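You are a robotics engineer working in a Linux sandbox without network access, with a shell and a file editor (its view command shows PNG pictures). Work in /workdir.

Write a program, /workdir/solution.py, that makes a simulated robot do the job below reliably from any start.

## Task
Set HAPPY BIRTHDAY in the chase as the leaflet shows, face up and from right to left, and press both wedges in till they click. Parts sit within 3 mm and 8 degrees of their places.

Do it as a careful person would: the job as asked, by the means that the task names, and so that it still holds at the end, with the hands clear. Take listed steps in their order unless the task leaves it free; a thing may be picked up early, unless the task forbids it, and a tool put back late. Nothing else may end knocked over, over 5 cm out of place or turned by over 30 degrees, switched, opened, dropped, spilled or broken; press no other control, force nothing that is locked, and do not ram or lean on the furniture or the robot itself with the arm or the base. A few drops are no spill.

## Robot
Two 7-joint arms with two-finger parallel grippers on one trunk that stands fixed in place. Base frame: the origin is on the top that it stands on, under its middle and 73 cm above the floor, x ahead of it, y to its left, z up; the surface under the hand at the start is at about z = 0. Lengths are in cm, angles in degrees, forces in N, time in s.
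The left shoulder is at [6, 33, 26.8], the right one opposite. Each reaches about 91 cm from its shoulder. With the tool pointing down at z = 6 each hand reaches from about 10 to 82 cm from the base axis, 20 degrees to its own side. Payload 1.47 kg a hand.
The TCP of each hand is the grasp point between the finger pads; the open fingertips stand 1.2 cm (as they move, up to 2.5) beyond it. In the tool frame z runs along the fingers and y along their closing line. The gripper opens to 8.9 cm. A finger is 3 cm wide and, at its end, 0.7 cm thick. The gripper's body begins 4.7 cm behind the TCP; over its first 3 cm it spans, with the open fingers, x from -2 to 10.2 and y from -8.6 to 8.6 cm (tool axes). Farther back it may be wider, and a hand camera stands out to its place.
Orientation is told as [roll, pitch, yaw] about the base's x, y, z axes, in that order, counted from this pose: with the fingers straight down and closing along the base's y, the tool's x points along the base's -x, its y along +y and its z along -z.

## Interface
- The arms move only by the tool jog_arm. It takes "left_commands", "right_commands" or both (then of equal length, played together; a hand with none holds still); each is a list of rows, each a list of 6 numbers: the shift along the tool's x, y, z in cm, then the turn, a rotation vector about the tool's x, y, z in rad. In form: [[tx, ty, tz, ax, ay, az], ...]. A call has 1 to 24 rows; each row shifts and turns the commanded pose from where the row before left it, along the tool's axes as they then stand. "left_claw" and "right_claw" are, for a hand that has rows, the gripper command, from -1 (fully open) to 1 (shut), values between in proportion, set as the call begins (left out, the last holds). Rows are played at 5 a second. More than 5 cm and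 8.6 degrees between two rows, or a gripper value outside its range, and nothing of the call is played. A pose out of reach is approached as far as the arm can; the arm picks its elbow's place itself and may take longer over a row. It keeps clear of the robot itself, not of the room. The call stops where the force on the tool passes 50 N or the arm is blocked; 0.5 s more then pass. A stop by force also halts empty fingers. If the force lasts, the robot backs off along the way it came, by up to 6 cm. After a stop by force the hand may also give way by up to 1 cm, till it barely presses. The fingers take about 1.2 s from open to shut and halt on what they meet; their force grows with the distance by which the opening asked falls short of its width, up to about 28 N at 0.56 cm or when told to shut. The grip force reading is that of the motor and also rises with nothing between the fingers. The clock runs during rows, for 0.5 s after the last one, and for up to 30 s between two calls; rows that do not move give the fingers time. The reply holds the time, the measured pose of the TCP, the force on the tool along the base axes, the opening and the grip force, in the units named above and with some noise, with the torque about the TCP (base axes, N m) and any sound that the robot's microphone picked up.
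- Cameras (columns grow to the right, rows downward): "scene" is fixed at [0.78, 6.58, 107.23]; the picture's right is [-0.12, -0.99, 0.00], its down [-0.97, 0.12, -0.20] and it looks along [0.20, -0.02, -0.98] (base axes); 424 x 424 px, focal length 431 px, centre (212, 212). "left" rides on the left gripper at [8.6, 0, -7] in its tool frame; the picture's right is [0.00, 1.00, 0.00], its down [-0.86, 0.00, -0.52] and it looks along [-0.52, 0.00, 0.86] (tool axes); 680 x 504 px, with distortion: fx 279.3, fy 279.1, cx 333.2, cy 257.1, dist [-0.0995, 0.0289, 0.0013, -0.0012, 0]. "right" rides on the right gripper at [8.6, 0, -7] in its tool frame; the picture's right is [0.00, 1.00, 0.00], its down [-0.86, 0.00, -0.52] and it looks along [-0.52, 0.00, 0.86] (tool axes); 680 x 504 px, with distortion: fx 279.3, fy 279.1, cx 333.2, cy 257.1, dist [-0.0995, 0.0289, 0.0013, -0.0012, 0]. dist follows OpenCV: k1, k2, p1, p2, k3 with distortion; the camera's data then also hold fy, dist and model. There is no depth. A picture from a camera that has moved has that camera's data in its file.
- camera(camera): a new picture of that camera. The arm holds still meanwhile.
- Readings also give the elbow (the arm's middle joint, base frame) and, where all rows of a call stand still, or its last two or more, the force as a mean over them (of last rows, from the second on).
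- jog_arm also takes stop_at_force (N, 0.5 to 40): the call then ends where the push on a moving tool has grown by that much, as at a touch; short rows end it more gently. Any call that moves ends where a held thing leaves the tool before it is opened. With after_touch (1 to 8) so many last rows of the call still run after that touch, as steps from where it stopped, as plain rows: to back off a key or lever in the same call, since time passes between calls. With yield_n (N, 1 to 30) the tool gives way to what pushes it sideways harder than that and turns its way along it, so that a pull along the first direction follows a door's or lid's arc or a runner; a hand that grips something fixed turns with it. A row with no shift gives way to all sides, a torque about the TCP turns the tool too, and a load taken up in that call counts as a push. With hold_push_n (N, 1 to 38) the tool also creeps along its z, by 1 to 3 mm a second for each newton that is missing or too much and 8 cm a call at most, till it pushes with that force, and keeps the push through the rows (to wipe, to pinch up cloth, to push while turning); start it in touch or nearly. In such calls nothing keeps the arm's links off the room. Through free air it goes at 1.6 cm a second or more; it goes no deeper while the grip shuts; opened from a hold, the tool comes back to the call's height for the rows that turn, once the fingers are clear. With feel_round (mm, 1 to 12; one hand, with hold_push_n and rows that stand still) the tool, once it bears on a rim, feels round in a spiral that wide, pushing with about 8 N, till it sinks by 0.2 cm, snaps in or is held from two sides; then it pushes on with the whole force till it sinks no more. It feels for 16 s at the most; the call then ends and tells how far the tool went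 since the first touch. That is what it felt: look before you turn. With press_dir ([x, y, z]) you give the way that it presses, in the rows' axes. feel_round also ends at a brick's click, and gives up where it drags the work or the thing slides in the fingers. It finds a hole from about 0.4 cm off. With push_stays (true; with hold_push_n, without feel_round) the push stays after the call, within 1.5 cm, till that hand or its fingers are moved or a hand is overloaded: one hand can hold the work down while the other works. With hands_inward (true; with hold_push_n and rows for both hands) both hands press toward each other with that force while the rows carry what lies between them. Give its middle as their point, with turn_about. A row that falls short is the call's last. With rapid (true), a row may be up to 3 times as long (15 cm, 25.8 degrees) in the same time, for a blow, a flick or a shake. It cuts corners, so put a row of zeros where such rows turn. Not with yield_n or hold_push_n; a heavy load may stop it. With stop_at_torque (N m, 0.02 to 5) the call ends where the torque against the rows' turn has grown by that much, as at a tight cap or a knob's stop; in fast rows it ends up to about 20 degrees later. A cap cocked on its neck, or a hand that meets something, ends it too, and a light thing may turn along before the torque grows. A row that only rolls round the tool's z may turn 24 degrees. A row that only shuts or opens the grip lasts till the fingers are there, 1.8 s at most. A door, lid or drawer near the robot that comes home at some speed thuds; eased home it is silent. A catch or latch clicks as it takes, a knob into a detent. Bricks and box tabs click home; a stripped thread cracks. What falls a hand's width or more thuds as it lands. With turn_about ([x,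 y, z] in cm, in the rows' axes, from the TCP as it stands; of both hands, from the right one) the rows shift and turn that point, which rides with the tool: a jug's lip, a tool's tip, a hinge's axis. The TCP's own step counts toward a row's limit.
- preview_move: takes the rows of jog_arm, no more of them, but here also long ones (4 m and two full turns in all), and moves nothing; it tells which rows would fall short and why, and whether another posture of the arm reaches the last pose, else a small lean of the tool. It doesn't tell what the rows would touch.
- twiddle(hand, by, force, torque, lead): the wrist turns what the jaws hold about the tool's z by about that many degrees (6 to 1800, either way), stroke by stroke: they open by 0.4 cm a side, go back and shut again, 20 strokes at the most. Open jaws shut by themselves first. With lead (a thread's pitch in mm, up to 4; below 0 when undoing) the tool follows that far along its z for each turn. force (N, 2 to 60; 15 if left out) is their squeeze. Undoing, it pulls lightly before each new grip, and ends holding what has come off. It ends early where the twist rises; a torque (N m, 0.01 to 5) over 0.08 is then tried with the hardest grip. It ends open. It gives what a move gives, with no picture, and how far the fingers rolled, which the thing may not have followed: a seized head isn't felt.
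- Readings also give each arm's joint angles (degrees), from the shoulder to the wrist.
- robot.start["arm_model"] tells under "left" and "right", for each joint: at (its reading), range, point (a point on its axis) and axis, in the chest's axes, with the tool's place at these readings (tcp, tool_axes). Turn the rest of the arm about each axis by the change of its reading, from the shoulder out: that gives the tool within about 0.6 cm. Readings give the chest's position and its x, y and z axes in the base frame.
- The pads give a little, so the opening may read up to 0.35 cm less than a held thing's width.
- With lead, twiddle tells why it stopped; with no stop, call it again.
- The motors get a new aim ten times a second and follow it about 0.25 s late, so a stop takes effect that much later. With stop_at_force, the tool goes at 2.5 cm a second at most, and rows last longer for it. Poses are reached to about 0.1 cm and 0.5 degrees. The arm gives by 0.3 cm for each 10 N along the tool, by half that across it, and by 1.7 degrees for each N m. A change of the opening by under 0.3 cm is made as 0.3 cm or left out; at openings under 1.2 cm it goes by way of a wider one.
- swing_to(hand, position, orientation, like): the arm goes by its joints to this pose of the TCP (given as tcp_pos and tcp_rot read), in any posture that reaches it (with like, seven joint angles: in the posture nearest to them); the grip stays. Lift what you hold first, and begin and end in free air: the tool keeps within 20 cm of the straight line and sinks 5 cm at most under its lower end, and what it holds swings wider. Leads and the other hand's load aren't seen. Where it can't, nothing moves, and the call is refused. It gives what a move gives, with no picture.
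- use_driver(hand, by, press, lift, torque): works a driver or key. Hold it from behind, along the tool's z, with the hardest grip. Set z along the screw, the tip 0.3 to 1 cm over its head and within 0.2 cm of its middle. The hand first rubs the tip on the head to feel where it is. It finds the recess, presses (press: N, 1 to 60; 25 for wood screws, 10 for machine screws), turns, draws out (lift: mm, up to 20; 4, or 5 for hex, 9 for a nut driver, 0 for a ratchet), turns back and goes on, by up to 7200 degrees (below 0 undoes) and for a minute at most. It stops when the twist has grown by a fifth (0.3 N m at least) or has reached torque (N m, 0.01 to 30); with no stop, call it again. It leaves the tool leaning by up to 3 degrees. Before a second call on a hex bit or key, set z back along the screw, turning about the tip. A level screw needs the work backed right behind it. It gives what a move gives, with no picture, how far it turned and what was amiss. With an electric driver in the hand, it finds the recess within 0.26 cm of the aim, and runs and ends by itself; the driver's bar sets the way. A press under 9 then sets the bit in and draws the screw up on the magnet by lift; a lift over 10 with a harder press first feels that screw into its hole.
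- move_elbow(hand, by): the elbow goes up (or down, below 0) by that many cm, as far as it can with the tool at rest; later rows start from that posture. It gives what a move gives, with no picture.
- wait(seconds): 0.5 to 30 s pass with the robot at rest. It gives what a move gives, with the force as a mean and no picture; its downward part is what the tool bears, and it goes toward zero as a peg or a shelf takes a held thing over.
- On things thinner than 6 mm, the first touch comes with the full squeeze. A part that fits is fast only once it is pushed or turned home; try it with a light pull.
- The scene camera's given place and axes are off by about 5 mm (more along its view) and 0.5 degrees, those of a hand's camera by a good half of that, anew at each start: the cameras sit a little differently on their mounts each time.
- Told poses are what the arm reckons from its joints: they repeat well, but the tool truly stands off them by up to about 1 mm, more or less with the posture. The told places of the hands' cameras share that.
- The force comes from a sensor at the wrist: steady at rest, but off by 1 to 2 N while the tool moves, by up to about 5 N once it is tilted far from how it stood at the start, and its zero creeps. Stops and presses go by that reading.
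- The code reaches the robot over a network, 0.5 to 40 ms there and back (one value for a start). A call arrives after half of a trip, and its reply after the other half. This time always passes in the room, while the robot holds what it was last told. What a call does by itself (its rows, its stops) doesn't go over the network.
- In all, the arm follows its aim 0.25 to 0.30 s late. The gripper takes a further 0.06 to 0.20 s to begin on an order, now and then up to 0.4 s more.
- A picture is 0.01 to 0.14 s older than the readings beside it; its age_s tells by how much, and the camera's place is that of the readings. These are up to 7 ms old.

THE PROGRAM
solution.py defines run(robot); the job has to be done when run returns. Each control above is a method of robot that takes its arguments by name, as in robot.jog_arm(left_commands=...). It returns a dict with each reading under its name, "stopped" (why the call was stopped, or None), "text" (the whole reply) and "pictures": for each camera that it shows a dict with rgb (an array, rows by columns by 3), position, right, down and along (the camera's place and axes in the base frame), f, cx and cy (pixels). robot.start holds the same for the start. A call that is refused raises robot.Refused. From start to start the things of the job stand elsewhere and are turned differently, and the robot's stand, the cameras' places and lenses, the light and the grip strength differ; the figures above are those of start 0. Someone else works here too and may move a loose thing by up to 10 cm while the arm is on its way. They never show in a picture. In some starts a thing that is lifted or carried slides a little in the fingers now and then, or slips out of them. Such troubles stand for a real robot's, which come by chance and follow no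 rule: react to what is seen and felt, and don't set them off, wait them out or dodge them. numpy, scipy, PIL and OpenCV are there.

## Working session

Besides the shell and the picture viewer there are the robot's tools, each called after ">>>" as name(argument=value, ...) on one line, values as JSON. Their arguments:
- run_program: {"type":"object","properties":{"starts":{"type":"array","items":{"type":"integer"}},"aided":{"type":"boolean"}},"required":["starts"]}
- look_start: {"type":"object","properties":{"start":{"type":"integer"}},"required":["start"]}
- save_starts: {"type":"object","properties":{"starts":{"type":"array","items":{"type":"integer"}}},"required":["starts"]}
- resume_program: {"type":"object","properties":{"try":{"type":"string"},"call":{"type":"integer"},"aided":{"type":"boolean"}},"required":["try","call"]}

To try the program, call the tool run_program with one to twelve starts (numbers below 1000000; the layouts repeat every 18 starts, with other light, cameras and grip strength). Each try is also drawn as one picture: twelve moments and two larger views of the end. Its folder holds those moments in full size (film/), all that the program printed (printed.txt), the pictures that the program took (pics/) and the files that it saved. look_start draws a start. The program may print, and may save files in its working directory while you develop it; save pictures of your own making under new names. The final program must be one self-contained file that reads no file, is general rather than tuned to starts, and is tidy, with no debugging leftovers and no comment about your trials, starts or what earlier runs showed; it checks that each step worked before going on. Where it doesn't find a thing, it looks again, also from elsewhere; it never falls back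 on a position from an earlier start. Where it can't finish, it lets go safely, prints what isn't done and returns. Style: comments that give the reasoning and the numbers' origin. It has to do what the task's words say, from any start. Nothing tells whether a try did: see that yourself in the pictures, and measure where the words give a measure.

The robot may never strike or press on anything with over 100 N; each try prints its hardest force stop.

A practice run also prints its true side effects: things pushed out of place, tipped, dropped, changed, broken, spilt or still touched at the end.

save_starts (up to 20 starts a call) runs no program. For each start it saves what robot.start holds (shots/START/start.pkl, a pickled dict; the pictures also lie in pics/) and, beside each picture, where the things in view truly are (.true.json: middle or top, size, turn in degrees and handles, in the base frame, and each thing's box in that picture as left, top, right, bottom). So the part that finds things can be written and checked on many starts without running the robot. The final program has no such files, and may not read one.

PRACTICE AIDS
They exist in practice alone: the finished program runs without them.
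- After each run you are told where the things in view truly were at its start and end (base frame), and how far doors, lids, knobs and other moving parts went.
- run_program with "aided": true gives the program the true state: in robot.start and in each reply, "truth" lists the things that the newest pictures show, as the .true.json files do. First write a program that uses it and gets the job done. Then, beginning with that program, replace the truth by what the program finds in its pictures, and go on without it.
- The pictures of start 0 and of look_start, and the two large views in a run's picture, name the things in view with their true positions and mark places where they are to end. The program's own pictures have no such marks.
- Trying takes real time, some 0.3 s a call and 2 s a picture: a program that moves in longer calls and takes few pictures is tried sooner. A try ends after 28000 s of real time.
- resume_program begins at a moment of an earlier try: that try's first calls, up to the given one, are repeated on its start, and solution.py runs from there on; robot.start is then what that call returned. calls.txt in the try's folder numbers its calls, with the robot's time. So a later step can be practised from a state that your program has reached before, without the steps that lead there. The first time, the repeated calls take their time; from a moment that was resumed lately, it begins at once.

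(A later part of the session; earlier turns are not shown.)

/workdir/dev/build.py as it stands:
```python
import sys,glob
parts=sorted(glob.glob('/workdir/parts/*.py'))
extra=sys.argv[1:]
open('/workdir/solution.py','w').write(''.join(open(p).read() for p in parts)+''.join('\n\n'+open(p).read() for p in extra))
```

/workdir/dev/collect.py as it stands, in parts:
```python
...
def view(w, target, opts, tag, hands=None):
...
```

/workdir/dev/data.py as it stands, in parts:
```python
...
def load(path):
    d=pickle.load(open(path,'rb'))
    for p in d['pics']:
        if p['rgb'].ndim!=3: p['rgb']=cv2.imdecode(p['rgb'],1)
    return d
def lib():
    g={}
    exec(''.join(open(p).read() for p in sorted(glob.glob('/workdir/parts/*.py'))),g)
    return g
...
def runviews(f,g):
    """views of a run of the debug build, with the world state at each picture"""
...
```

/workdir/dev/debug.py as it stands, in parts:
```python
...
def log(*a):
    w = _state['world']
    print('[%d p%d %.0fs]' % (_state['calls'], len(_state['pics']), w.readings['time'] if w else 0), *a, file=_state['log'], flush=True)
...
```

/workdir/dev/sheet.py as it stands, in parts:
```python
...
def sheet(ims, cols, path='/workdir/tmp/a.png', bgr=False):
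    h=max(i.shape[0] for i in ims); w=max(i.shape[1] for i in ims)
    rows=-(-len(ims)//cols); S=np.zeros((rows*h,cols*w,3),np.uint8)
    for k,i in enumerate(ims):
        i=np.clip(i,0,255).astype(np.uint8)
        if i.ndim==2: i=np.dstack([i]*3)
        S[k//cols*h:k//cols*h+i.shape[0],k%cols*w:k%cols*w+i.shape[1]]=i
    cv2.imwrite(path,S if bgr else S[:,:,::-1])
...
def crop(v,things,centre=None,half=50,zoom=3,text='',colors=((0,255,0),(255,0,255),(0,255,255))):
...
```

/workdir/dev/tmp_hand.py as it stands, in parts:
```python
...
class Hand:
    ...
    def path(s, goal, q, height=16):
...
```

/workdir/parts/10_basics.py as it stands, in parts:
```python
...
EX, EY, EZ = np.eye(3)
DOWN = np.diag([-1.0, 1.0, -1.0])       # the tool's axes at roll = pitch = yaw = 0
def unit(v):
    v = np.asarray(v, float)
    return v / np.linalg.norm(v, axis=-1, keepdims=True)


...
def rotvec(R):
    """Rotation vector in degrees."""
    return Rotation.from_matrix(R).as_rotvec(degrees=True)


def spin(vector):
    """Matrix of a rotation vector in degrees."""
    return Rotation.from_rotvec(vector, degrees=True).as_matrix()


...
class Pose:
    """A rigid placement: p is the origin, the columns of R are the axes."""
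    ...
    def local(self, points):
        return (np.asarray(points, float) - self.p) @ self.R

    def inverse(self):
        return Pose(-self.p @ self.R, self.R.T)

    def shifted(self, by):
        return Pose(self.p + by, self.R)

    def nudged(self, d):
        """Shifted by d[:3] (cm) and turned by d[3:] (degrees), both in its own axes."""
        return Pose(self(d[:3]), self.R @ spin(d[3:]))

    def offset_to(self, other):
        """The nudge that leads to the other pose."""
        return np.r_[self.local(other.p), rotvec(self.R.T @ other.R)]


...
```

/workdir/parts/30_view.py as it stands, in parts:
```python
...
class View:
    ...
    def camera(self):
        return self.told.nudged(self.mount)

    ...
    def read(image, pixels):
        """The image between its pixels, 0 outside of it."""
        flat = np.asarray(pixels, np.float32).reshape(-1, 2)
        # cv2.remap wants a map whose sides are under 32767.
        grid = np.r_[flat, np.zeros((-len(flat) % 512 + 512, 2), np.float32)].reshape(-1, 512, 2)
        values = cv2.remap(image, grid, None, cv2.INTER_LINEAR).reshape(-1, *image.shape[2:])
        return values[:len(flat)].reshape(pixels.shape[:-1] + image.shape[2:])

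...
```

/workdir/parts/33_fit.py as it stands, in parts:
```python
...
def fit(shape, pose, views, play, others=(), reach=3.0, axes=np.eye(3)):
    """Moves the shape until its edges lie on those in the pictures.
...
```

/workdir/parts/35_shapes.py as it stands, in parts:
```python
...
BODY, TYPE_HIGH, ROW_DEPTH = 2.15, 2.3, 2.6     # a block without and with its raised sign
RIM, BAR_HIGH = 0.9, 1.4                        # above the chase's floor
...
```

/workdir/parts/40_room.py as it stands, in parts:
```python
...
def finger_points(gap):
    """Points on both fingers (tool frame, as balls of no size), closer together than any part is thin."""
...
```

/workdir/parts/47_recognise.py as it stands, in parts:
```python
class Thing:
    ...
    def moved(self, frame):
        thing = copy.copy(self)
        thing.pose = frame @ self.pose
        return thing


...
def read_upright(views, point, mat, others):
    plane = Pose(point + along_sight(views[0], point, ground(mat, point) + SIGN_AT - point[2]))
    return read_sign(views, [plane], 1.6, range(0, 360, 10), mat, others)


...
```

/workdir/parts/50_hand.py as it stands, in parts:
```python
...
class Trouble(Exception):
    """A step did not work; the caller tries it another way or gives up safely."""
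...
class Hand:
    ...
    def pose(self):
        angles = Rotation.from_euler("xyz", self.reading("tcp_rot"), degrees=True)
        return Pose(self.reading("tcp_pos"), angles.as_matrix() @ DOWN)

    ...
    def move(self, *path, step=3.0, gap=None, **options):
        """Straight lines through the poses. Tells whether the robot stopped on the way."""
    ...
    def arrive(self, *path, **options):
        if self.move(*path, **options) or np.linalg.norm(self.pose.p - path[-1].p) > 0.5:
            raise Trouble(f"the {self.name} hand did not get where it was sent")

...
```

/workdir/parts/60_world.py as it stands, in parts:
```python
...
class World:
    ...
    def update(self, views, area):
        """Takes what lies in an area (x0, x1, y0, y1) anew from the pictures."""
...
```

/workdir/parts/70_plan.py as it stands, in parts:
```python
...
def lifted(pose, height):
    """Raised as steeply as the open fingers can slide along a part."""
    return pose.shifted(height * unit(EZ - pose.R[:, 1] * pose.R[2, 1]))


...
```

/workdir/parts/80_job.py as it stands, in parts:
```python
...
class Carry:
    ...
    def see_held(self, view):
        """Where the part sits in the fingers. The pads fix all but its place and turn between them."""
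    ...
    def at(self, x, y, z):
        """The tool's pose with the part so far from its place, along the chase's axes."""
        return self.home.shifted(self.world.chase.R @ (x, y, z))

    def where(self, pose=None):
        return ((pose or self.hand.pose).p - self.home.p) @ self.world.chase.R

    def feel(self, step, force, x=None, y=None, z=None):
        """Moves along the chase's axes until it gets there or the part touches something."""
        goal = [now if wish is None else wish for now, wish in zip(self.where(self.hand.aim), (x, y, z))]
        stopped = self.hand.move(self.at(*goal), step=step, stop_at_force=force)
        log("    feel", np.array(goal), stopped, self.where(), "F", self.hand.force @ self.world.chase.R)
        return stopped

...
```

```bash
cd /workdir && cat parts/80_job.py dev/debug.py dev/pv.py dev/show.sh dev/data.py
```

```text
# ---------------------------------------------------------------- handling one part

class Carry:
    """Takes a part and puts it down or sets it in the chase, as a Move says."""

    def __init__(self, world, thing, move):
        self.world, self.thing, self.move = world, thing, move
        self.hand, self.grasp = move.hand, move.grasp

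    def go_above(self, pose, q):
        tool = pose @ self.grasp.tool
        try:
            self.hand.travel(q, lifted(tool, HOVER))
        except Trouble as trouble:
            if not isinstance(trouble, Dropped):
                self.world.barred.append((self.hand, tool))
            raise

    def pick(self):
        """Takes the part. Gives False, with the hand clear, where the plan no longer fits."""
        world, hand, grasp, thing, move = self.world, self.hand, self.grasp, self.thing, self.move
        thing.pose = move.start
        self.go_above(move.start, move.q_start)
        hand.grip(grasp.opening)
        # Somebody may have moved it, or put something in the way, since it was last seen.
        world.look_about(hand.look(), thing.centre)
        off = move.start.offset_to(thing.pose)
        log("pick", thing.kind, hand.name, thing in world.loose, round(thing.score, 2), off, thing.centre, move.final, round(move.cost, 1))
        if thing not in world.loose or np.linalg.norm(off[:3]) > 1.0 or np.linalg.norm(off[3:]) > 8:
            return False
        tool = thing.pose @ grasp.tool
        fingers, rest = hand.room_for([tool], move.q_start[None], [grasp.opening], world.obstacles(but=thing))
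        if fingers[0] < 0.03 or rest[0] < -0.3 or not hand.can_follow(lifted(tool, 2.2), tool):
            world.barred.append((hand, tool))
            return False
        hand.arrive(lifted(tool, 2.6), step=1.5)
        blocked = hand.move(tool, step=0.4, stop_at_force=5)
        if not blocked:
            hand.grip(0)
        log("  gripped", blocked, hand.gap, grasp.width)
        # A raised sign adds 0.15 cm to a block, and a wrong guess of its side at least 0.3.
        if blocked or not -0.12 < hand.gap - grasp.width < 0.22:
            self.let_go()
            world.barred.append((hand, tool))
            world.examine(thing.centre)
            return False
        if move.final and not thing.gauged:
            thing.gauged = True
            if hand.gap + world.give > (WIDTH["star"] + ROW_DEPTH) / 2:
                thing.pose = thing.pose @ flat_pose(0, 0, 0, 90)
                self.let_go()
                return False
        if thing.kind == "bar":
            world.give = grasp.width - hand.gap
        world.loose.remove(thing)
        hand.held = thing.moved(tool.inverse())
        hand.arrive(lifted(tool, HOVER), step=1.5)
        return True

    def let_go(self, spare=1.3):
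        hand = self.hand
        hand.held = None
        hand.grip(min(hand.gap + spare, self.grasp.opening))
        hand.move(lifted(hand.aim, HOVER), step=1.5)

    def see_held(self, view):
        """Where the part sits in the fingers. The pads fix all but its place and turn between them."""
        held, tool = self.hand.held, view.tool
        gripped, sink = tool @ held.pose, -unit(EZ - tool.R[:, 1] * tool.R[2, 1])
        pose, support = fit(held.shape, gripped, [view], (0.15, 0.05, 0.03, 0.1, 0.3, 0.5), axes=tool.R)
        first = support
        for slide, tilt in itertools.product((0, 0.35, 0.7), (0, -10, 10)):
            about = spin(tilt * tool.R[:, 1])
            tips = tool((0, 0, fingertip(view.gap) - 0.5))
            guess = Pose(tips + about @ (gripped.p - tips) + slide * sink, about @ gripped.R)
            other, more = fit(held.shape, guess, [view], (0.3, 0.05, 0.3, 0.1, 6, 0.5), reach=4, axes=tool.R)
            # A freer fit always gains a little, so it has to gain more than that.
            if more > max(support, first + 0.08):
                pose, support = other, more
        log("  held", round(first, 2), round(support, 2), gripped.offset_to(pose))
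        held.pose = tool.inverse() @ pose

    def put_down(self, goal=None, q=None):
        """Lowers the part till it touches the mat."""
        hand = self.hand
        goal, q = (self.move.goal, self.move.q_goal) if goal is None else (goal, q)
        self.go_above(goal, q)
        view = hand.look()
        self.see_held(view)
        self.world.look_about(view, goal.p)
        tool = goal @ hand.held.pose.inverse()
        if np.linalg.norm(rotvec(tool.R.T @ hand.aim.R)) > 12:
            tool = goal @ self.grasp.tool
        hand.move(lifted(tool, -0.1), step=0.4, stop_at_force=4)
        thing = hand.held.moved(hand.pose)
        log("  put", goal.offset_to(thing.pose))
        self.let_go()
        thing.pose = Pose(thing.pose.p + EZ * (goal.p[2] - thing.pose.p[2]), goal.R)
        self.world.loose.append(thing)

    # ---- in the chase

    def at(self, x, y, z):
        """The tool's pose with the part so far from its place, along the chase's axes."""
        return self.home.shifted(self.world.chase.R @ (x, y, z))

    def where(self, pose=None):
        return ((pose or self.hand.pose).p - self.home.p) @ self.world.chase.R

    def feel(self, step, force, x=None, y=None, z=None):
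        """Moves along the chase's axes until it gets there or the part touches something."""
        goal = [now if wish is None else wish for now, wish in zip(self.where(self.hand.aim), (x, y, z))]
        stopped = self.hand.move(self.at(*goal), step=step, stop_at_force=force)
        log("    feel", np.array(goal), stopped, self.where(), "F", self.hand.force @ self.world.chase.R)
        return stopped

    def set_in(self, place):
        world, hand = self.world, self.hand
        self.go_above(self.move.goal, self.move.q_goal)
        view = hand.look()
        self.see_held(view)
        if not world.see_chase(view, hand.held.moved(view.tool).box):
            raise Trouble("the chase is not where it was")
        self.home = world.chase @ place.pose @ hand.held.pose.inverse()
        if np.linalg.norm(rotvec(self.home.R.T @ hand.aim.R)) > 15:
            raise Trouble(f"the {place.kind} has turned in the fingers")
        if place.kind == "bar":
            self.lay_bar()
        else:
            self.lower_into_row(place)
        # The fingers open only a little, for the other row stands 1.6 cm away.
        self.let_go(0.55)

    def lay_bar(self):
        """Its notches leave 0.05 cm all round, less than the arm's aim, so it is felt in."""
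        self.hand.arrive(self.at(0, 0, RIM + 0.7))
        self.feel(0.15, 4, z=0)
        for _ in range(4):
            # With one end still on the rim its middle would stand 0.45 cm high.
            if self.where()[2] < 0.2:
                return
            self.hand.move(self.hand.aim, hold_push_n=6, feel_round=3)
            log("    felt", self.where())
        raise Trouble("the bar does not go into its notches")

    def lower_into_row(self, place):
        """The bar stands 0.5 cm above the rim, so a part can find its channel by touching it."""
        hand, out = self.hand, np.sign(place.pose.p[1])
        between = (RIM + BAR_HIGH) / 2
        # A block comes down clear of its neighbour; the wedge's tip has 0.35 cm to either side.
        left = -0.12 if place.kind == "wedge" else self.world.slack.get(out, 0.0) - 0.4
        # The fingertips stop 0.1 cm above the bar; from there a block sinks the last bit alone.
        tips = self.world.chase.local(self.home(finger_points(hand.gap)[:, :3]))[:, 2].min()
        lowest = 0.0 if place.kind == "wedge" else max(0.08, BAR_HIGH + 0.1 - tips)
        for attempt in range(4):
            hand.arrive(self.at(left, out * (0.25 + 0.05 * attempt), TYPE_HIGH + 0.4), step=1.5)
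            if self.feel(0.3, 5, z=between) and self.where()[2] > between + 0.15:
                left -= 0.25 * (self.where()[2] > BAR_HIGH + 0.3 and place.kind != "wedge")
                hand.move(lifted(hand.aim, 1.0))
                continue
            self.feel(0.05, 3.5, y=-0.3 * out)
            # The channel is about 0.15 cm wider than the part, and this centres it.
            self.feel(0.15, 6, x=0 if place.kind == "wedge" else None,
                      y=self.where(hand.aim)[1] + 0.05 * out, z=lowest)
            if place.kind == "wedge":
                return
            if self.where()[2] < min(lowest + 0.2, RIM - 0.15):
                break
            hand.move(lifted(hand.aim, 1.0))
        else:
            raise Trouble(f"the {place.kind} does not go into its row")
        # Sliding to the right also closes any gap further along the row.
        for _ in range(2):
            if self.where()[0] < -0.15:
                self.feel(0.07, 4, x=0.25)


# ---------------------------------------------------------------- the job

class Job:
    def __init__(self, robot):
        self.world = World(robot)

    def plan(self, place):
        """The next carry toward filling a place, as (thing, move), or None after a look round."""
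        world, goal = self.world, self.world.chase @ place.pose
        things = [thing for thing in world.loose if thing.kind == place.kind]
        if not things:
            return self.search(place.kind)
        planners = [Planner(world, thing, goal) for thing in things]
        choices = [(planner.thing, planner.straight()) for planner in planners]
        choices = [choice for choice in choices if choice[1]]
        if choices:
            thing, move = min(choices, key=lambda choice: choice[1].cost - choice[0].gauged)
        else:
            thing, move = next(((p.thing, move) for p in planners if (move := p.roundabout())), (things[0], None))
        if not thing.examined and (thing.kind == "wedge" or world.on_edge(thing)):
            world.examine(thing.centre, bearing(thing.pose.R[:, 1]))
            return None
        return (thing, move) if move else self.make_room(thing)

    def make_room(self, thing):
        """Moves the nearest other part away from one that can't be taken."""
        world = self.world
        for other in sorted(world.loose, key=lambda other: other.box.distance(thing.centre)):
            if other is not thing and other.box.distance(thing.centre) < 7:
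                move = Planner(world, other).aside()
                if move:
                    return other, move
        raise Trouble(f"neither hand can take the {thing.kind}")

    def search(self, kind):
        """A missing block may be one whose sign couldn't be seen; else the table is searched anew."""
        world = self.world
        log("looking for", kind, [t.kind for t in world.loose], world.doubts)
        if world.doubts:
            return world.settle_doubts()
        plain = [thing for thing in world.loose if thing.kind in PLAIN and kind in SIGNS]
        for thing in sorted(plain, key=lambda thing: abs(PLAIN[thing.kind] - WIDTH[kind])):
            if not thing.examined:
                world.examine(thing.centre)
                return None
            # If no sign shows from any side, it lies on it.
            move = Planner(world, thing).aside(tipped=True) or Planner(world, thing).aside()
            if move:
                thing.examined = False
                return thing, move
        world.survey(world.overview())
        return None

    def fill(self, place):
        world = self.world
        for _ in range(20):
            carry = None
            try:
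                step = self.plan(place)
                carry = step and Carry(world, *step)
                if carry and carry.pick():
                    if not carry.move.final:
                        carry.put_down()
                    else:
                        carry.set_in(place)
                        if world.see_set(carry.hand.look(), place):
                            return
            except Dropped as dropped:
                print(f"Looking for it: {dropped}")
                log("DROPPED", dropped.thing.centre, world.chase.local(dropped.thing.centre))
                world.look_for_dropped(dropped.thing)
            except Trouble as trouble:
                print(f"Trying again: {trouble}")
                log("TROUBLE", trouble)
                if carry and carry.hand.held:
                    raise
        raise Trouble(f"the {place.kind} could not be set")

    def press(self, place):
        world = self.world
        head = (world.chase @ place.pose)((0, 0, 3.4))
        tools = [Pose(head + fingertip(0) * EZ, tool_axes(bearing(world.chase.R[:, 0]) + yaw)) for yaw in (90, -90, 0, 180)]
        hand = min(world.hands, key=lambda hand: hand.parked)
        q, cost = hand.postures([lifted(tool, HOVER) for tool in tools])
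        i = (cost + abs(q - hand.joints).max(1) / 200).argmin()
        hand.grip(0)
        hand.travel(q[i], lifted(tools[i], HOVER))
        hand.look()
        hand.move(lifted(tools[i], 2.5))
        hand.move(lifted(tools[i], -0.1), step=0.2, stop_at_force=3)
        for k in range(16):
            log("  press", hand.pose.p - tools[i].p, hand.force, world.readings["stopped"])
            if hand.force[2] > 38:
                break
            hand.move(lifted(hand.aim, -0.15))
        log(world.readings["text"])
        hand.move(lifted(tools[i], HOVER))
        hand.look()

    def work(self):
        self.world.get_bearings()
        log([(t.kind, round(float(t.score), 2)) for t in self.world.loose], self.world.doubts, [h.mount for h in self.world.hands], self.world.chase.p)
        for place in places():
            self.fill(place)
            if place.kind == "wedge":
                self.press(place)
        for hand in self.world.hands:
            hand.park()


def run(robot):
    Job(robot).work()
import pickle, traceback
np.set_printoptions(precision=2, suppress=True, linewidth=200)
_state = dict(world=None, pics=[], calls=0)
def log(*a):
    w = _state['world']
    print('[%d p%d %.0fs]' % (_state['calls'], len(_state['pics']), w.readings['time'] if w else 0), *a, file=_state['log'], flush=True)
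class _Robot:
    def __init__(s, r): s.r = r; s.start = r.start; s.Refused = r.Refused
    def __getattr__(s, k):
        f = getattr(s.r, k)
        def g(**kw):
            _state['calls'] += 1
            rep = f(**kw)
            if k == 'camera':
                p = dict(rep['pictures'][kw['camera']]); p['rgb'] = cv2.imencode('.png', p['rgb'])[1]
                w = _state['world']; h = [h for h in w.hands if h.name == kw['camera']][0]
                pk = lambda T: (T.p, T.R) if T is not None else None
                p.update(hand=h.name, gap=h.gap + 0.25*bool(h.held), mount=h.mount.copy(), gain=h.gain.copy(), truth=rep.get('truth'), chase=pk(w.chase), mat=pk(w.mat),
                         held=h.held and (h.held.kind, pk(h.held.pose)), set=[(t.kind, pk(t.pose)) for t in w.set], loose=[(t.kind, pk(t.pose)) for t in w.loose], doubts=list(w.doubts))
                _state['pics'].append(p)
            elif (rep.get('stopped') and 'as much as was asked' not in rep['stopped']) or any('sound' in x for x in rep) or 'sound' in rep['text']: log('   !', k, rep.get('stopped'), {x: rep[x] for x in rep if 'sound' in x})
            return rep
        return g
_init = World.__init__
def _world_init(self, robot):
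    _state['world'] = self; _init(self, robot)
World.__init__ = _world_init
_run = run
def run(robot):
    _state.update(pics=[], calls=0, log=open('log.txt','w'))
    try: _run(_Robot(robot))
    except Exception: log(traceback.format_exc()); print(traceback.format_exc()[-200:])
    log('end')
    pickle.dump(dict(pics=_state['pics']), open('pics.pkl', 'wb'))
"""pv.py RUN i j ... : crops about the fingertips with overlays of what was believed"""
import sys; sys.path.insert(0,'/workdir/dev')
from sheet import *
G=lib(); globals().update(G)
V=runviews(sys.argv[1],G); ims=[]
for a in sys.argv[2:]:
    v=V[int(a.rstrip('fn'))]
    th=[] if 'n' in a else ([Thing('chase',v.chase)] if v.chase else [])+([v.held.moved(v.tool)] if v.held else [])+[t.moved(v.chase) for t in v.set]+v.loose
    c=v.camera((0,0,10)) if 'f' in a else v.tool((0,0,6))
    ims.append(crop(v,th,c,half=250 if 'f' in a else 125,zoom=1 if 'f' in a else 2,text=a))
sheet(ims,3 if len(ims)>4 else 2)
#!/bin/bash
# show.sh RUN [grep pattern]
f=$(ls -d runs/$1*| head -1)/log.txt
sed 's/  */ /g; s/\[ /[/g; s/ \]/]/g; s/0\. /0 /g; s/-0 /0 /g' $f | grep '^\[' | grep -E "${2:-.}" | cut -c1-${3:-170}
import pickle, glob, numpy as np, cv2
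def load(path):
    d=pickle.load(open(path,'rb'))
    for p in d['pics']:
        if p['rgb'].ndim!=3: p['rgb']=cv2.imdecode(p['rgb'],1)
    return d
def lib():
    g={}
    exec(''.join(open(p).read() for p in sorted(glob.glob('/workdir/parts/*.py'))),g)
    return g
def views(f,g):
    d=load(f); c=pickle.load(open('/workdir/tmp/cal.pkl','rb'))[f]
    V=[g['View'](p,p['gap'],c['mounts'][p['hand']]) for p in d['pics']]
    for v,p in zip(V,d['pics']): v.tag=p['tag']; v.truth=p['truth']; v.hand=p['hand']
    mat=g['Pose'](*c['mat'])
    for h in ('left','right'):
        v=[v for v in V if v.hand==h and v.tag=='over'][0]
        rgb,seen=v.sample(mat(g['plane_grid'](np.arange(-14,15),np.arange(-35,36),.9))); k=np.exp(np.median(g['greenness'](rgb[seen]))-.15)
        for v in V:
            if v.hand==h: v.rgb[...,0]*=k
    return V,g['Pose'](*c['mat']),g['Pose'](*c['chase'])
FILES=sorted(glob.glob('runs/00[89]*/pics.pkl'))
def runviews(f,g):
    """views of a run of the debug build, with the world state at each picture"""
    if not f.endswith('.pkl'): f=sorted(glob.glob('/workdir/runs/'+f+'*'))[0]+'/pics.pkl'
    d=load(f); V=[]; P=g['Pose']; T=g['Thing']
    last={p['hand']:p for p in d['pics']}
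    for p in d['pics']:
        l=last[p['hand']]
        v=g['View'](p,p['gap'],l['mount'],l.get('gain',1.0)); v.hand=p['hand']; v.truth=p['truth']
        v.chase=p['chase'] and P(*p['chase']); v.mat=p['mat'] and P(*p['mat']); v.doubts=p['doubts']
        v.held=p['held'] and T(p['held'][0],P(*p['held'][1])); v.set=[T(k,P(*q)) for k,q in p['set']]; v.loose=[T(k,P(*q)) for k,q in p['loose']]
        V.append(v)
    return V
```

```bash
cd /workdir && dev/show.sh 017_start0 . 150 | tail -45; echo; dev/show.sh 017_start16 . 150 | tail -36
```

```text
[347 p67 583s] held 0.56 0.72 [0.19 0 0.04 0.01 -1.77 0.1]
[347 p67 583s] chase 0.67 [0.01 0.01 -0.03 0 0 0.03]
[349 p67 586s] feel [-0.41 -0.25 1.15] False [-0.45 -0.24 1.15] F [0.15 -0.17 -0.1]
[350 p67 589s] feel [-0.41 0.3 1.15] True [-0.42 0.04 1.11] F [-0.12 -1.16 0.]
[351 p67 590s] feel [-0.41 -0.01 0.52] False [-0.44 0.05 0.48] F [-0.02 -0.32 0.]
[352 p67 593s] feel [0.25 -0.01 0.52] False [0.18 0.05 0.5] F [-2.13 -0.54 0.1]
[355 p68 595s] chase 0.71 [0 0.01 -0.04 0 -0.01 0.01]
[355 p68 595s] sits 0.7 0.92 [-0.04 0.09 0 0.14 -0.57 -0.58]
[358 p69 600s] pick A right True 0.8 [0.07 0.02 0 0 0 -1.03] [32.16 -36.7 1.97] True 1.3
[362 p69 604s] gripped False 2.6 2.6
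[365 p70 608s] held 0.63 0.63 [0.04 0 -0.01 0 -0.23 0.05]
[365 p70 608s] chase 0.69 [-0.01 -0.02 -0.04 0 -0.01 0.01]
[367 p70 611s] feel [-0.44 -0.25 1.15] False [-0.48 -0.28 1.16] F [0.1 -0.39 -0.1]
[368 p70 614s] feel [-0.44 0.3 1.15] True [-0.43 0.07 1.17] F [-0.17 -1.38 -0.1]
[369 p70 616s] feel [-0.44 0.02 0.44] False [-0.44 0.06 0.47] F [0.05 -0.19 -0.1]
[370 p70 618s] feel [0.25 0.02 0.44] False [0.14 0.04 0.47] F [-1.5 -0.58 -0.1]
[373 p71 620s] chase 0.74 [0.01 0.01 -0.03 0 -0.01 -0.02]
[373 p71 620s] sits 0.7 0.89 [-0.17 0.01 -0.01 0.25 -0.36 -2.1]
[377 p72 630s] pick Y left True 0.84 [0.36 -0.07 0 0 0 -0.11] [43.41 -0.31 1.97] False 3.0
[381 p72 635s] gripped False 2.6 2.6
[384 p73 638s] held 0.6 0.77 [-0.1 0 -0.4 0.05 -0.44 0.03]
[385 p73 641s] put [-0.08 0.01 -0.13 0.17 0.06 -0.04]
[391 p74 648s] pick Y left True 0.77 [0.38 -0.03 0 0 0 -0.96] [41.62 -9.2 1.97] True 0.0
[395 p74 652s] gripped False 2.6 2.6
[396 p74 652s] ! jog_arm stopped in row 4 (left hand): the held thing left the tool; the commanded pose is now the measured one {}
[396 p74 653s] DROPPED [41.68 -9.2 7.] [6.07 13.13 5.]
[401 p76 658s] pick Y left True 0.78 [0.05 0.03 0 0 0 0.68] [41.52 -9.16 1.97] True 0.0
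[405 p76 663s] gripped False 2.6 2.6
[408 p77 669s] held 0.58 0.68 [0.14 -0.01 -0.21 0.02 0.31 -0.2]
[408 p77 669s] chase 0.67 [0 0.09 -0.02 0 0.01 0.27]
[410 p77 672s] feel [-0.57 -0.25 1.15] False [-0.54 -0.21 1.16] F [-0.1 -0.02 0.2]
[411 p77 675s] feel [-0.57 0.3 1.15] True [-0.53 0.13 1.21] F [-0.51 -0.43 1.]
[412 p77 676s] feel [-0.57 0.08 0.26] True [-0.54 0.11 1.19] F [-0.49 -0.53 0.5]
[415 p77 679s] feel [-0.57 -0.3 1.15] False [-0.55 -0.32 1.23] F [-0.22 0.05 0.]
[416 p77 682s] feel [-0.57 0.3 1.15] True [-0.54 0.16 1.22] F [-0.27 -0.58 0.7]
[417 p77 684s] feel [-0.57 0.11 0.26] True [-0.54 0.14 1.2] F [-0.58 -0.56 0.4]
[420 p77 687s] feel [-0.57 -0.35 1.15] False [-0.5 -0.33 1.19] F [-0.24 0.15 0.1]
[421 p77 690s] feel [-0.57 0.3 1.15] True [-0.48 0.16 1.22] F [-0.29 -0.48 0.9]
[422 p77 691s] feel [-0.57 0.12 0.26] True [-0.49 0.13 1.19] F [-0.46 -0.63 0.2]
[425 p77 695s] feel [-0.57 -0.4 1.15] False [-0.52 -0.43 1.21] F [-0.05 0.19 -0.1]
[426 p77 698s] feel [-0.57 0.3 1.15] True [-0.54 0.15 1.24] F [-0.12 -0.75 0.7]
[427 p77 700s] feel [-0.57 0.1 0.26] True [-0.55 0.14 1.22] F [-0.46 -0.63 0.4]
[428 p77 700s] TROUBLE the Y does not go into its row
[428 p77 700s] Traceback (most recent call last):
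[428 p77 700s] end

[357 p67 581s] sits 0.72 0.91 [0 0.02 -0.01 -0.08 -0.69 0.21]
[360 p68 587s] pick D left True 0.77 [0.02 0 0 0 0 -0.36] [27.77 -28. 1.97] True 0.6
[364 p68 592s] gripped False 2.6 2.6
[367 p69 596s] held 0.55 0.66 [-0.15 0.03 -0.07 -0.01 1.35 -0.14]
[367 p69 596s] chase 0.83 [-0.03 0.04 -0.04 -0.01 0 -0.03]
[369 p69 599s] feel [-0.4 -0.25 1.15] False [-0.42 -0.3 1.15] F [-0.7 0 0.3]
[370 p69 602s] feel [-0.4 0.3 1.15] True [-0.43 0.17 1.12] F [-0.5 -0.9 0.5]
[371 p69 603s] feel [-0.4 0.12 0.43] False [-0.4 0.17 0.48] F [-0.3 0 0.3]
[372 p69 606s] feel [0.25 0.12 0.43] True [0.05 0.13 0.39] F [-2.3 0.19 0.3]
[375 p70 608s] chase 0.78 [0 0 -0.04 0 -0.01 0.04]
[375 p70 608s] sits 0.68 0.81 [-0.07 0.06 -0.01 -0.08 -0.16 1.69]
[379 p71 614s] pick A right True 0.82 [0.12 0.07 0 0 0 0.97] [11.17 12.84 1.07] True 2.3
[383 p71 618s] gripped False 2.6 2.6
[387 p72 622s] held 0.62 0.62 [0.14 0.04 0 0 -0.07 -0.02]
[387 p72 622s] chase 0.68 [0.05 0.05 0.01 -0.01 -0.03 0.2]
[389 p72 625s] feel [-0.47 -0.25 1.15] False [-0.44 -0.24 1.14] F [0.7 0.6 -1.2]
[390 p72 628s] feel [-0.47 0.3 1.15] False [-0.45 0.21 1.14] F [1.2 -2.2 -0.3]
[391 p72 629s] feel [-0.47 0.25 0.45] False [-0.51 0.21 0.49] F [0.6 -3. 0.2]
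[392 p72 632s] feel [0.25 0.25 0.45] False [0.2 0.21 0.5] F [-1.4 -3. -1.3]
[395 p73 635s] chase 0.66 [-0.02 -0.01 0.02 0 -0.03 0.09]
[395 p73 635s] sits 0.61 0.94 [-0.03 0.05 -0.01 -0.14 -0.53 1.46]
[398 p74 643s] pick Y right True 0.82 [0.08 -0.07 0 0 0 2.13] [19.07 39.04 1.97] False 1.9
[402 p74 647s] gripped False 1.99 2.0
[406 p75 652s] held 0.71 0.71 [0.01 -0.01 -0.02 0.16 0.05 -0.07]
[407 p75 655s] put [0.02 0.16 0.02 0.06 -0.12 -0.18]
[412 p76 662s] pick Y right True 0.79 [-0.14 0.11 0 0 0 0.18] [37.68 0.17 1.97] True 0.6
[416 p76 667s] gripped False 2.6 2.6
[419 p77 671s] held 0.27 0.62 [-0.75 -0.03 0.7 0.01 6.38 0.05]
[419 p77 671s] chase 0.67 [-0.04 0.02 0.01 -0.01 -0.04 0.03]
[421 p77 674s] feel [-0.43 -0.25 1.15] True [-0.54 -0.16 2.86] F [0.6 -0.2 0.8]
[424 p77 676s] feel [-0.68 -0.3 1.15] True [-0.81 -0.29 2.85] F [0.9 0.1 -0.3]
[427 p77 680s] feel [-0.93 -0.35 1.15] True [-0.93 -0.35 1.62] F [1.6 -0.21 -0.6]
[430 p77 683s] feel [-0.93 -0.4 1.15] True [-0.95 -0.36 1.61] F [1.3 0.1 -0.7]
[431 p77 684s] TROUBLE the Y does not go into its row
[431 p77 684s] Traceback (most recent call last):
[431 p77 684s] end
```

```bash
cd /workdir && python3 dev/pv.py 017_start16 74 76 76n && cp tmp/a.png tmp/b.png; python3 -c "
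import pickle
for r in ('017_start0','017_start16'):
    print(len(pickle.load(open('/workdir/runs/'+r+'/pics.pkl','rb'))['pics']))"
```

```text
77
77
```

View /workdir/tmp/b.png

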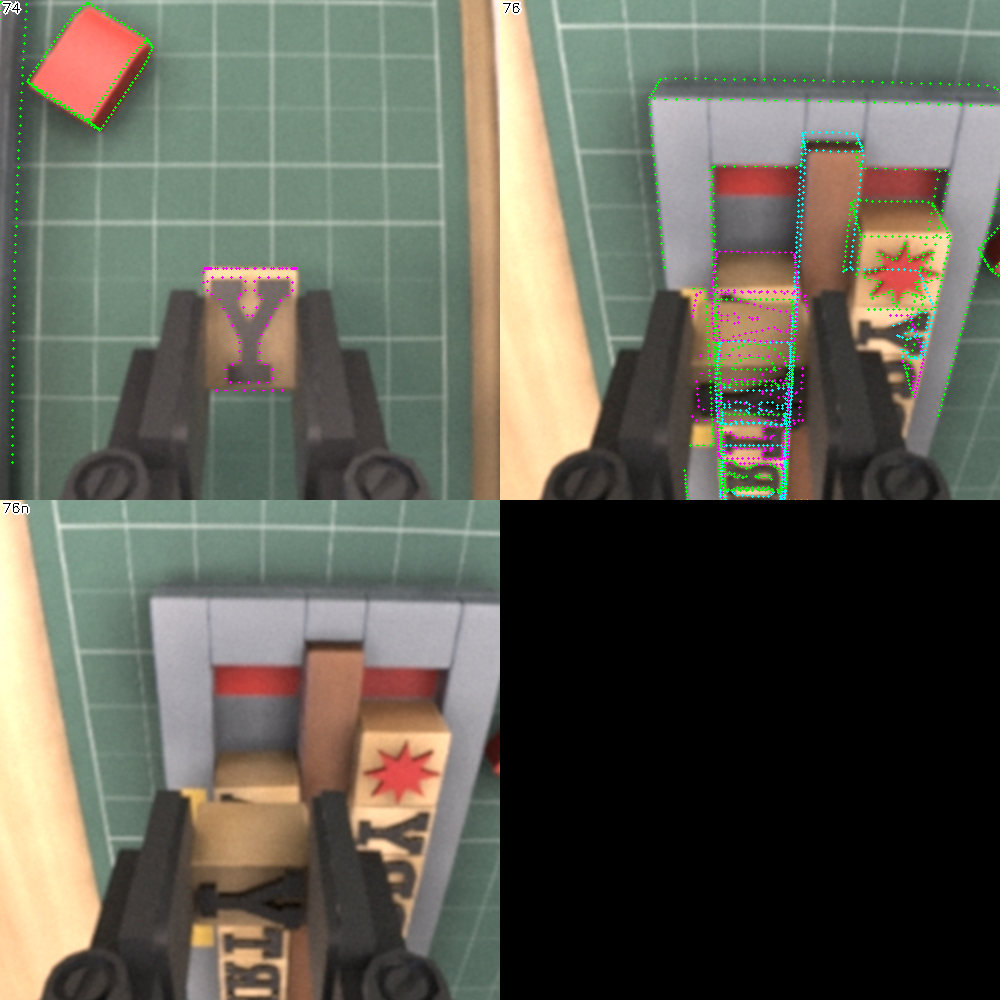

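```bash
cd /workdir && cat dev/sheet.py; cat > tmp/z.py <<'E'
import sys; sys.path.insert(0,'/workdir/dev')
from sheet import *
G=lib(); globals().update(G)
np.set_printoptions(precision=2,suppress=True)
ims=[]
for run in ('017_start16','017_start0'):
    V=runviews(run,G)
    v=V[75]; y=[t for t in v.loose if t.kind=='Y'][0]
    t=read_upright([v],y.centre,v.mat,[]); print(y.pose.offset_to(t.pose),t.score, v.tool.local(t.centre))
    ims.append(crop(v,[t],t.centre,half=50,zoom=5,text=run))
    v=V[76]; h=v.held.moved(v.tool); print(v.held.pose.p, rotvec(v.tool.R@DOWN))
    ims.append(crop(v,[h],h.centre,half=50,zoom=5,text=run))
    ims.append(crop(v,[],h.centre,half=50,zoom=5,text=run))
sheet(ims,3)
E
python3 tmp/z.py
```

```text
import sys; sys.path.insert(0,'/workdir/dev')
from data import *
def sheet(ims, cols, path='/workdir/tmp/a.png', bgr=False):
    h=max(i.shape[0] for i in ims); w=max(i.shape[1] for i in ims)
    rows=-(-len(ims)//cols); S=np.zeros((rows*h,cols*w,3),np.uint8)
    for k,i in enumerate(ims):
        i=np.clip(i,0,255).astype(np.uint8)
        if i.ndim==2: i=np.dstack([i]*3)
        S[k//cols*h:k//cols*h+i.shape[0],k%cols*w:k%cols*w+i.shape[1]]=i
    cv2.imwrite(path,S if bgr else S[:,:,::-1])
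if __name__=='__main__':
    d=load(sys.argv[1]); sheet([d['pics'][int(i)]['rgb'] for i in sys.argv[2:]],2)
def crop(v,things,centre=None,half=50,zoom=3,text='',colors=((0,255,0),(255,0,255),(0,255,255))):
    c=v.project(np.asarray(centre if centre is not None else things[0].centre,float)); x0,y0=int(c[0])-half,int(c[1])-half
    im=cv2.warpAffine(np.clip(v.rgb,0,255).astype(np.uint8),np.float32([[zoom,0,-x0*zoom],[0,zoom,-y0*zoom]]),(2*half*zoom,)*2,flags=cv2.INTER_CUBIC)
    for k,t in enumerate(things):
        P=v.project(t.pose(t.shape.points[t.shape.visible(t.pose,v)]))
        for p in P: cv2.circle(im,(int(round((p[0]-x0)*zoom)),int(round((p[1]-y0)*zoom))),1,colors[k%3],-1)
    cv2.putText(im,text,(2,12),0,.45,(255,255,255),3); cv2.putText(im,text,(2,12),0,.45,(0,0,0),1)
    return im
[-0.14  0.11 -0.   -0.   -0.    0.18] 0.7948750542474071 [-0.6   0.09  7.39]
[-0.6   0.    3.58] [ -0.31   0.24 -89.53]
[ 0.05  0.03 -0.    0.   -0.    0.68] 0.780367891792865 [-0.62  0.06  7.57]
[-0.6   0.    3.58] [  -0.13    0.04 -104.09]
```

View /workdir/tmp/a.png

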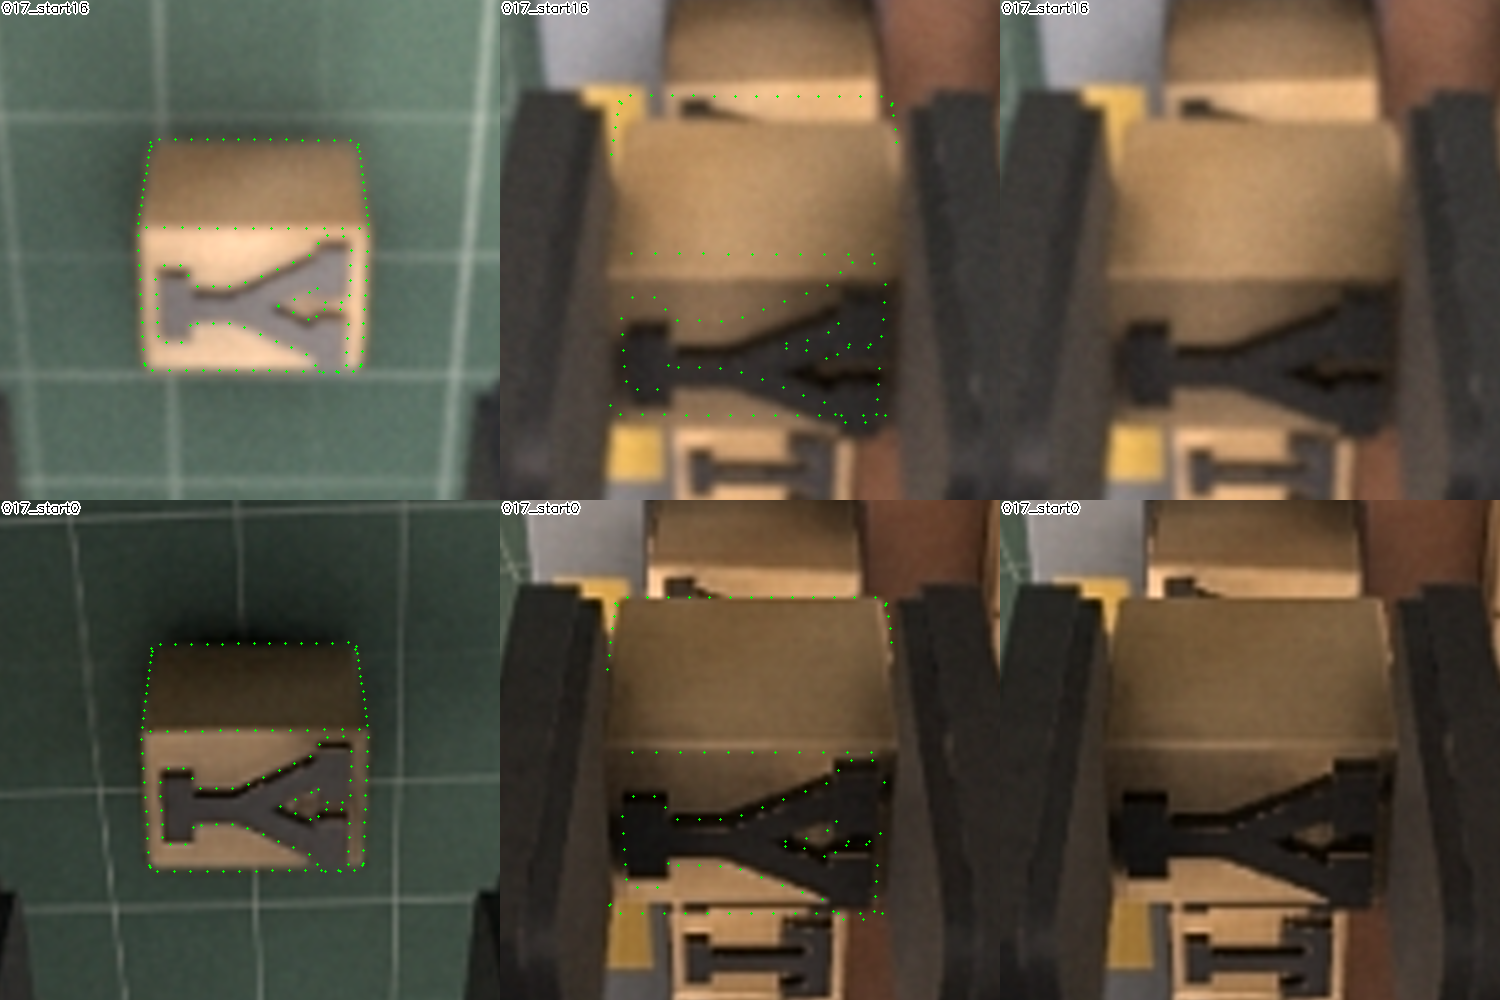

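```bash
cd /workdir && python3 - <<'E'
import re
p='parts/80_job.py'; s=open(p).read()
s=s.replace('''        world.loose.remove(thing)
        hand.held = thing.moved(tool.inverse())
''','''        world.loose.remove(thing)
        # The pads centre and square it; between them it stays as the hand came to stand.
        hand.held = thing.moved(tool.nudged(tool.offset_to(hand.pose) * (1, 0, 1, 0, 1, 0)).inverse())
''')
a=s.index('    def see_held'); b=s.index('    def put_down')
s=s[:a]+'''    def see_held(self, view):
        """Where the part sits between the pads. How far it is from the camera can't be told."""
        held, tool = self.hand.held, view.tool
        gripped, closing = tool @ held.pose, tool.R[:, 1]
        self.sight = unit(np.cross(closing, np.cross(tool(held.centre) - view.camera.p, closing)))
        axes = np.c_[np.cross(closing, self.sight), closing, self.sight]
        pose, support = fit(held.shape, gripped, [view], (0.15, 0.05, 0.01, 0.1, 0.5, 0.1), axes=axes)
        first, middle = support, tool(held.centre)
        sink = -unit(EZ - closing * closing[2])
        for slide, tilt in itertools.product((0, 0.4, 0.8, -0.3), (0, -10, 10)):
            about = spin(tilt * closing)
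            guess = Pose(middle + about @ (gripped.p - middle) + slide * sink, about @ gripped.R)
            other, more = fit(held.shape, guess, [view], (0.3, 0.05, 0.01, 0.1, 4, 0.1), reach=4, axes=axes)
            # A freer fit always gains a little, so it has to gain more than that.
            if more > max(support, first + 0.12):
                pose, support = other, more
        log("  held", round(first, 2), round(support, 2), gripped.offset_to(pose))
        held.pose = tool.inverse() @ pose

'''+s[b:]
a=s.index('    def lower_into_row'); b=s.index('# ---------------------------------------------------------------- the job')
s=s[:a]+'''    def find_rim(self, x, y, lowest):
        """Sets the part on the rim, which tells how far from the camera it sits in the fingers."""
        self.hand.arrive(self.at(x, y, TYPE_HIGH + 0.7), step=1.5)
        touched = self.feel(0.25, 4, z=lowest)
        low = self.where()[2] - RIM
        # The neighbour's top is 1.25 cm above the rim, more than a part slides.
        if touched and -0.45 < low < 0.85:
            shift = self.sight * low / self.sight[2]
            self.hand.held.pose = self.hand.held.pose.shifted(-shift @ self.hand.pose.R)
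            self.home = self.home.shifted(shift)
            return True
        return False

    def lowest(self):
        """The part's height where the fingertips are 0.1 cm above the bar."""
        tips = self.world.chase.local(self.home(finger_points(self.hand.gap)[:, :3]))
        return max(0.05, BAR_HIGH + 0.1 - tips[tips[:, 0] > -9.4, 2].min())

    def lower_into_row(self, place):
        """The bar stands 0.5 cm above the rim, so a part can find its channel by touching it."""
        hand, out, wedge = self.hand, np.sign(place.pose.p[1]), place.kind == "wedge"
        # The last block of a row has 1.5 cm to spare, and comes down in the middle of that.
        slack = self.world.slack.get(out, 0.0)
        left = slack / 2 - (0.35 if wedge else 0.7)
        for attempt in range(4):
            if not self.find_rim(left, 0.35 * out, self.lowest()):
                left -= 0.3 * (self.where()[2] > BAR_HIGH)
                hand.move(lifted(hand.aim, 1.0))
                continue
            hand.arrive(self.at(left, 0.35 * out, RIM + 0.2))
            self.feel(0.06, 3.5, y=-0.35 * out)
            # The channel is 0.1 cm wider than the part, and this centres it.
            y = self.where(hand.aim)[1] + 0.05 * out
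            if wedge:
                self.feel(0.1, 3.5, x=slack / 2, y=y)
            lowest = self.lowest()
            self.feel(0.15, 6, y=y, z=lowest)
            if self.where()[2] < (RIM - 0.15 if wedge else min(lowest + 0.2, RIM - 0.15)):
                break
            hand.move(lifted(hand.aim, 1.0))
        else:
            raise Trouble(f"the {place.kind} does not go into its row")
        # Sliding to the right also closes any gap further along the row.
        for _ in range(2):
            if not wedge and self.where()[0] < -0.15:
                self.feel(0.08, 4, x=0.3)


'''+s[b:]
open(p,'w').write(s)
E
cat > dev/wedge_only.py <<'E'
_places = places
def places():
    p = _places()
    return p[:1] + p[-2:]
E
python3 dev/build.py dev/debug.py dev/wedge_only.py
```

```text
(no output)
```

>>> run_program(starts=[0])

```text
start 0: the program ran to its end; ended at 247 s after 165 calls; force stops 0; side effects: none; picture: runs/018_start0/film.png
truly, at the start (base frame, cm): type chase middle [30.4, -0.1, 1.9], turned -104.0 degrees; spacing bar middle [47.9, 11.7, 1.6], turned -80.0 degrees; star block middle [37.5, -14.5, 2.1], turned 178.0 degrees; letter h block middle [41.5, 29.7, 2.1], turned -77.0 degrees; letter a block middle [15.8, 7.9, 1.2], turned -41.0 degrees; letter p block middle [38.6, 23.2, 2.1], turned 95.0 degrees; letter p block middle [46.5, -30.3, 2.1], turned -71.0 degrees; letter y block middle [10.4, 19.2, 1.2], turned -121.0 degrees; star block middle [21.8, 34.4, 2.1], turned -71.0 degrees; letter b block middle [32.9, 32.7, 2.1], turned -65.0 degrees; letter i block middle [43.4, -20.5, 2.1], turned 28.0 degrees; letter r block middle [21.8, -14.6, 2.1], turned 15.0 degrees; letter t block middle [21.8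, -28.0, 2.1], turned 178.0 degrees; letter h block middle [46.1, -34.8, 2.1], turned 89.0 degrees; letter d block middle [39.1, -36.7, 2.1], turned -70.0 degrees; letter a block middle [32.1, -36.7, 2.1], turned -58.0 degrees
truly, at the end (base frame, cm): type chase middle [30.4, -0.1, 1.9], turned -104.0 degrees; spacing bar middle [30.5, -0.2, 2.7], turned 76.0 degrees; star block middle [37.5, -14.5, 2.1], turned 178.0 degrees; letter h block middle [41.5, 29.7, 2.1], turned -77.0 degrees; letter a block middle [15.8, 7.9, 1.2], turned -41.0 degrees; letter p block middle [38.6, 23.2, 2.1], turned 95.0 degrees; letter p block middle [46.5, -30.3, 2.1], turned -71.0 degrees; letter y block middle [10.4, 19.2, 1.2], turned -121.0 degrees; star block middle [21.8, 34.4, 2.1], turned -71.0 degrees; letter b block middle [32.9, 32.7, 2.1], turned -65.0 degrees; letter i block middle [43.4, -20.5, 2.1], turned 28.0 degrees; letter r block middle [21.8, -14.6, 2.1], turned 15.0 degrees; letter t block middle [21.8, -28.0, 2.1], turned 178.0 degrees; letter h block middle [46.1, -34.8, 2.1], turned 89.0 degrees; letter d block middle [39.1, -36.7, 2.1], turned -70.0 degrees; letter a block middle [32.1, -36.7, 2.1], turned -59.0 degrees
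```

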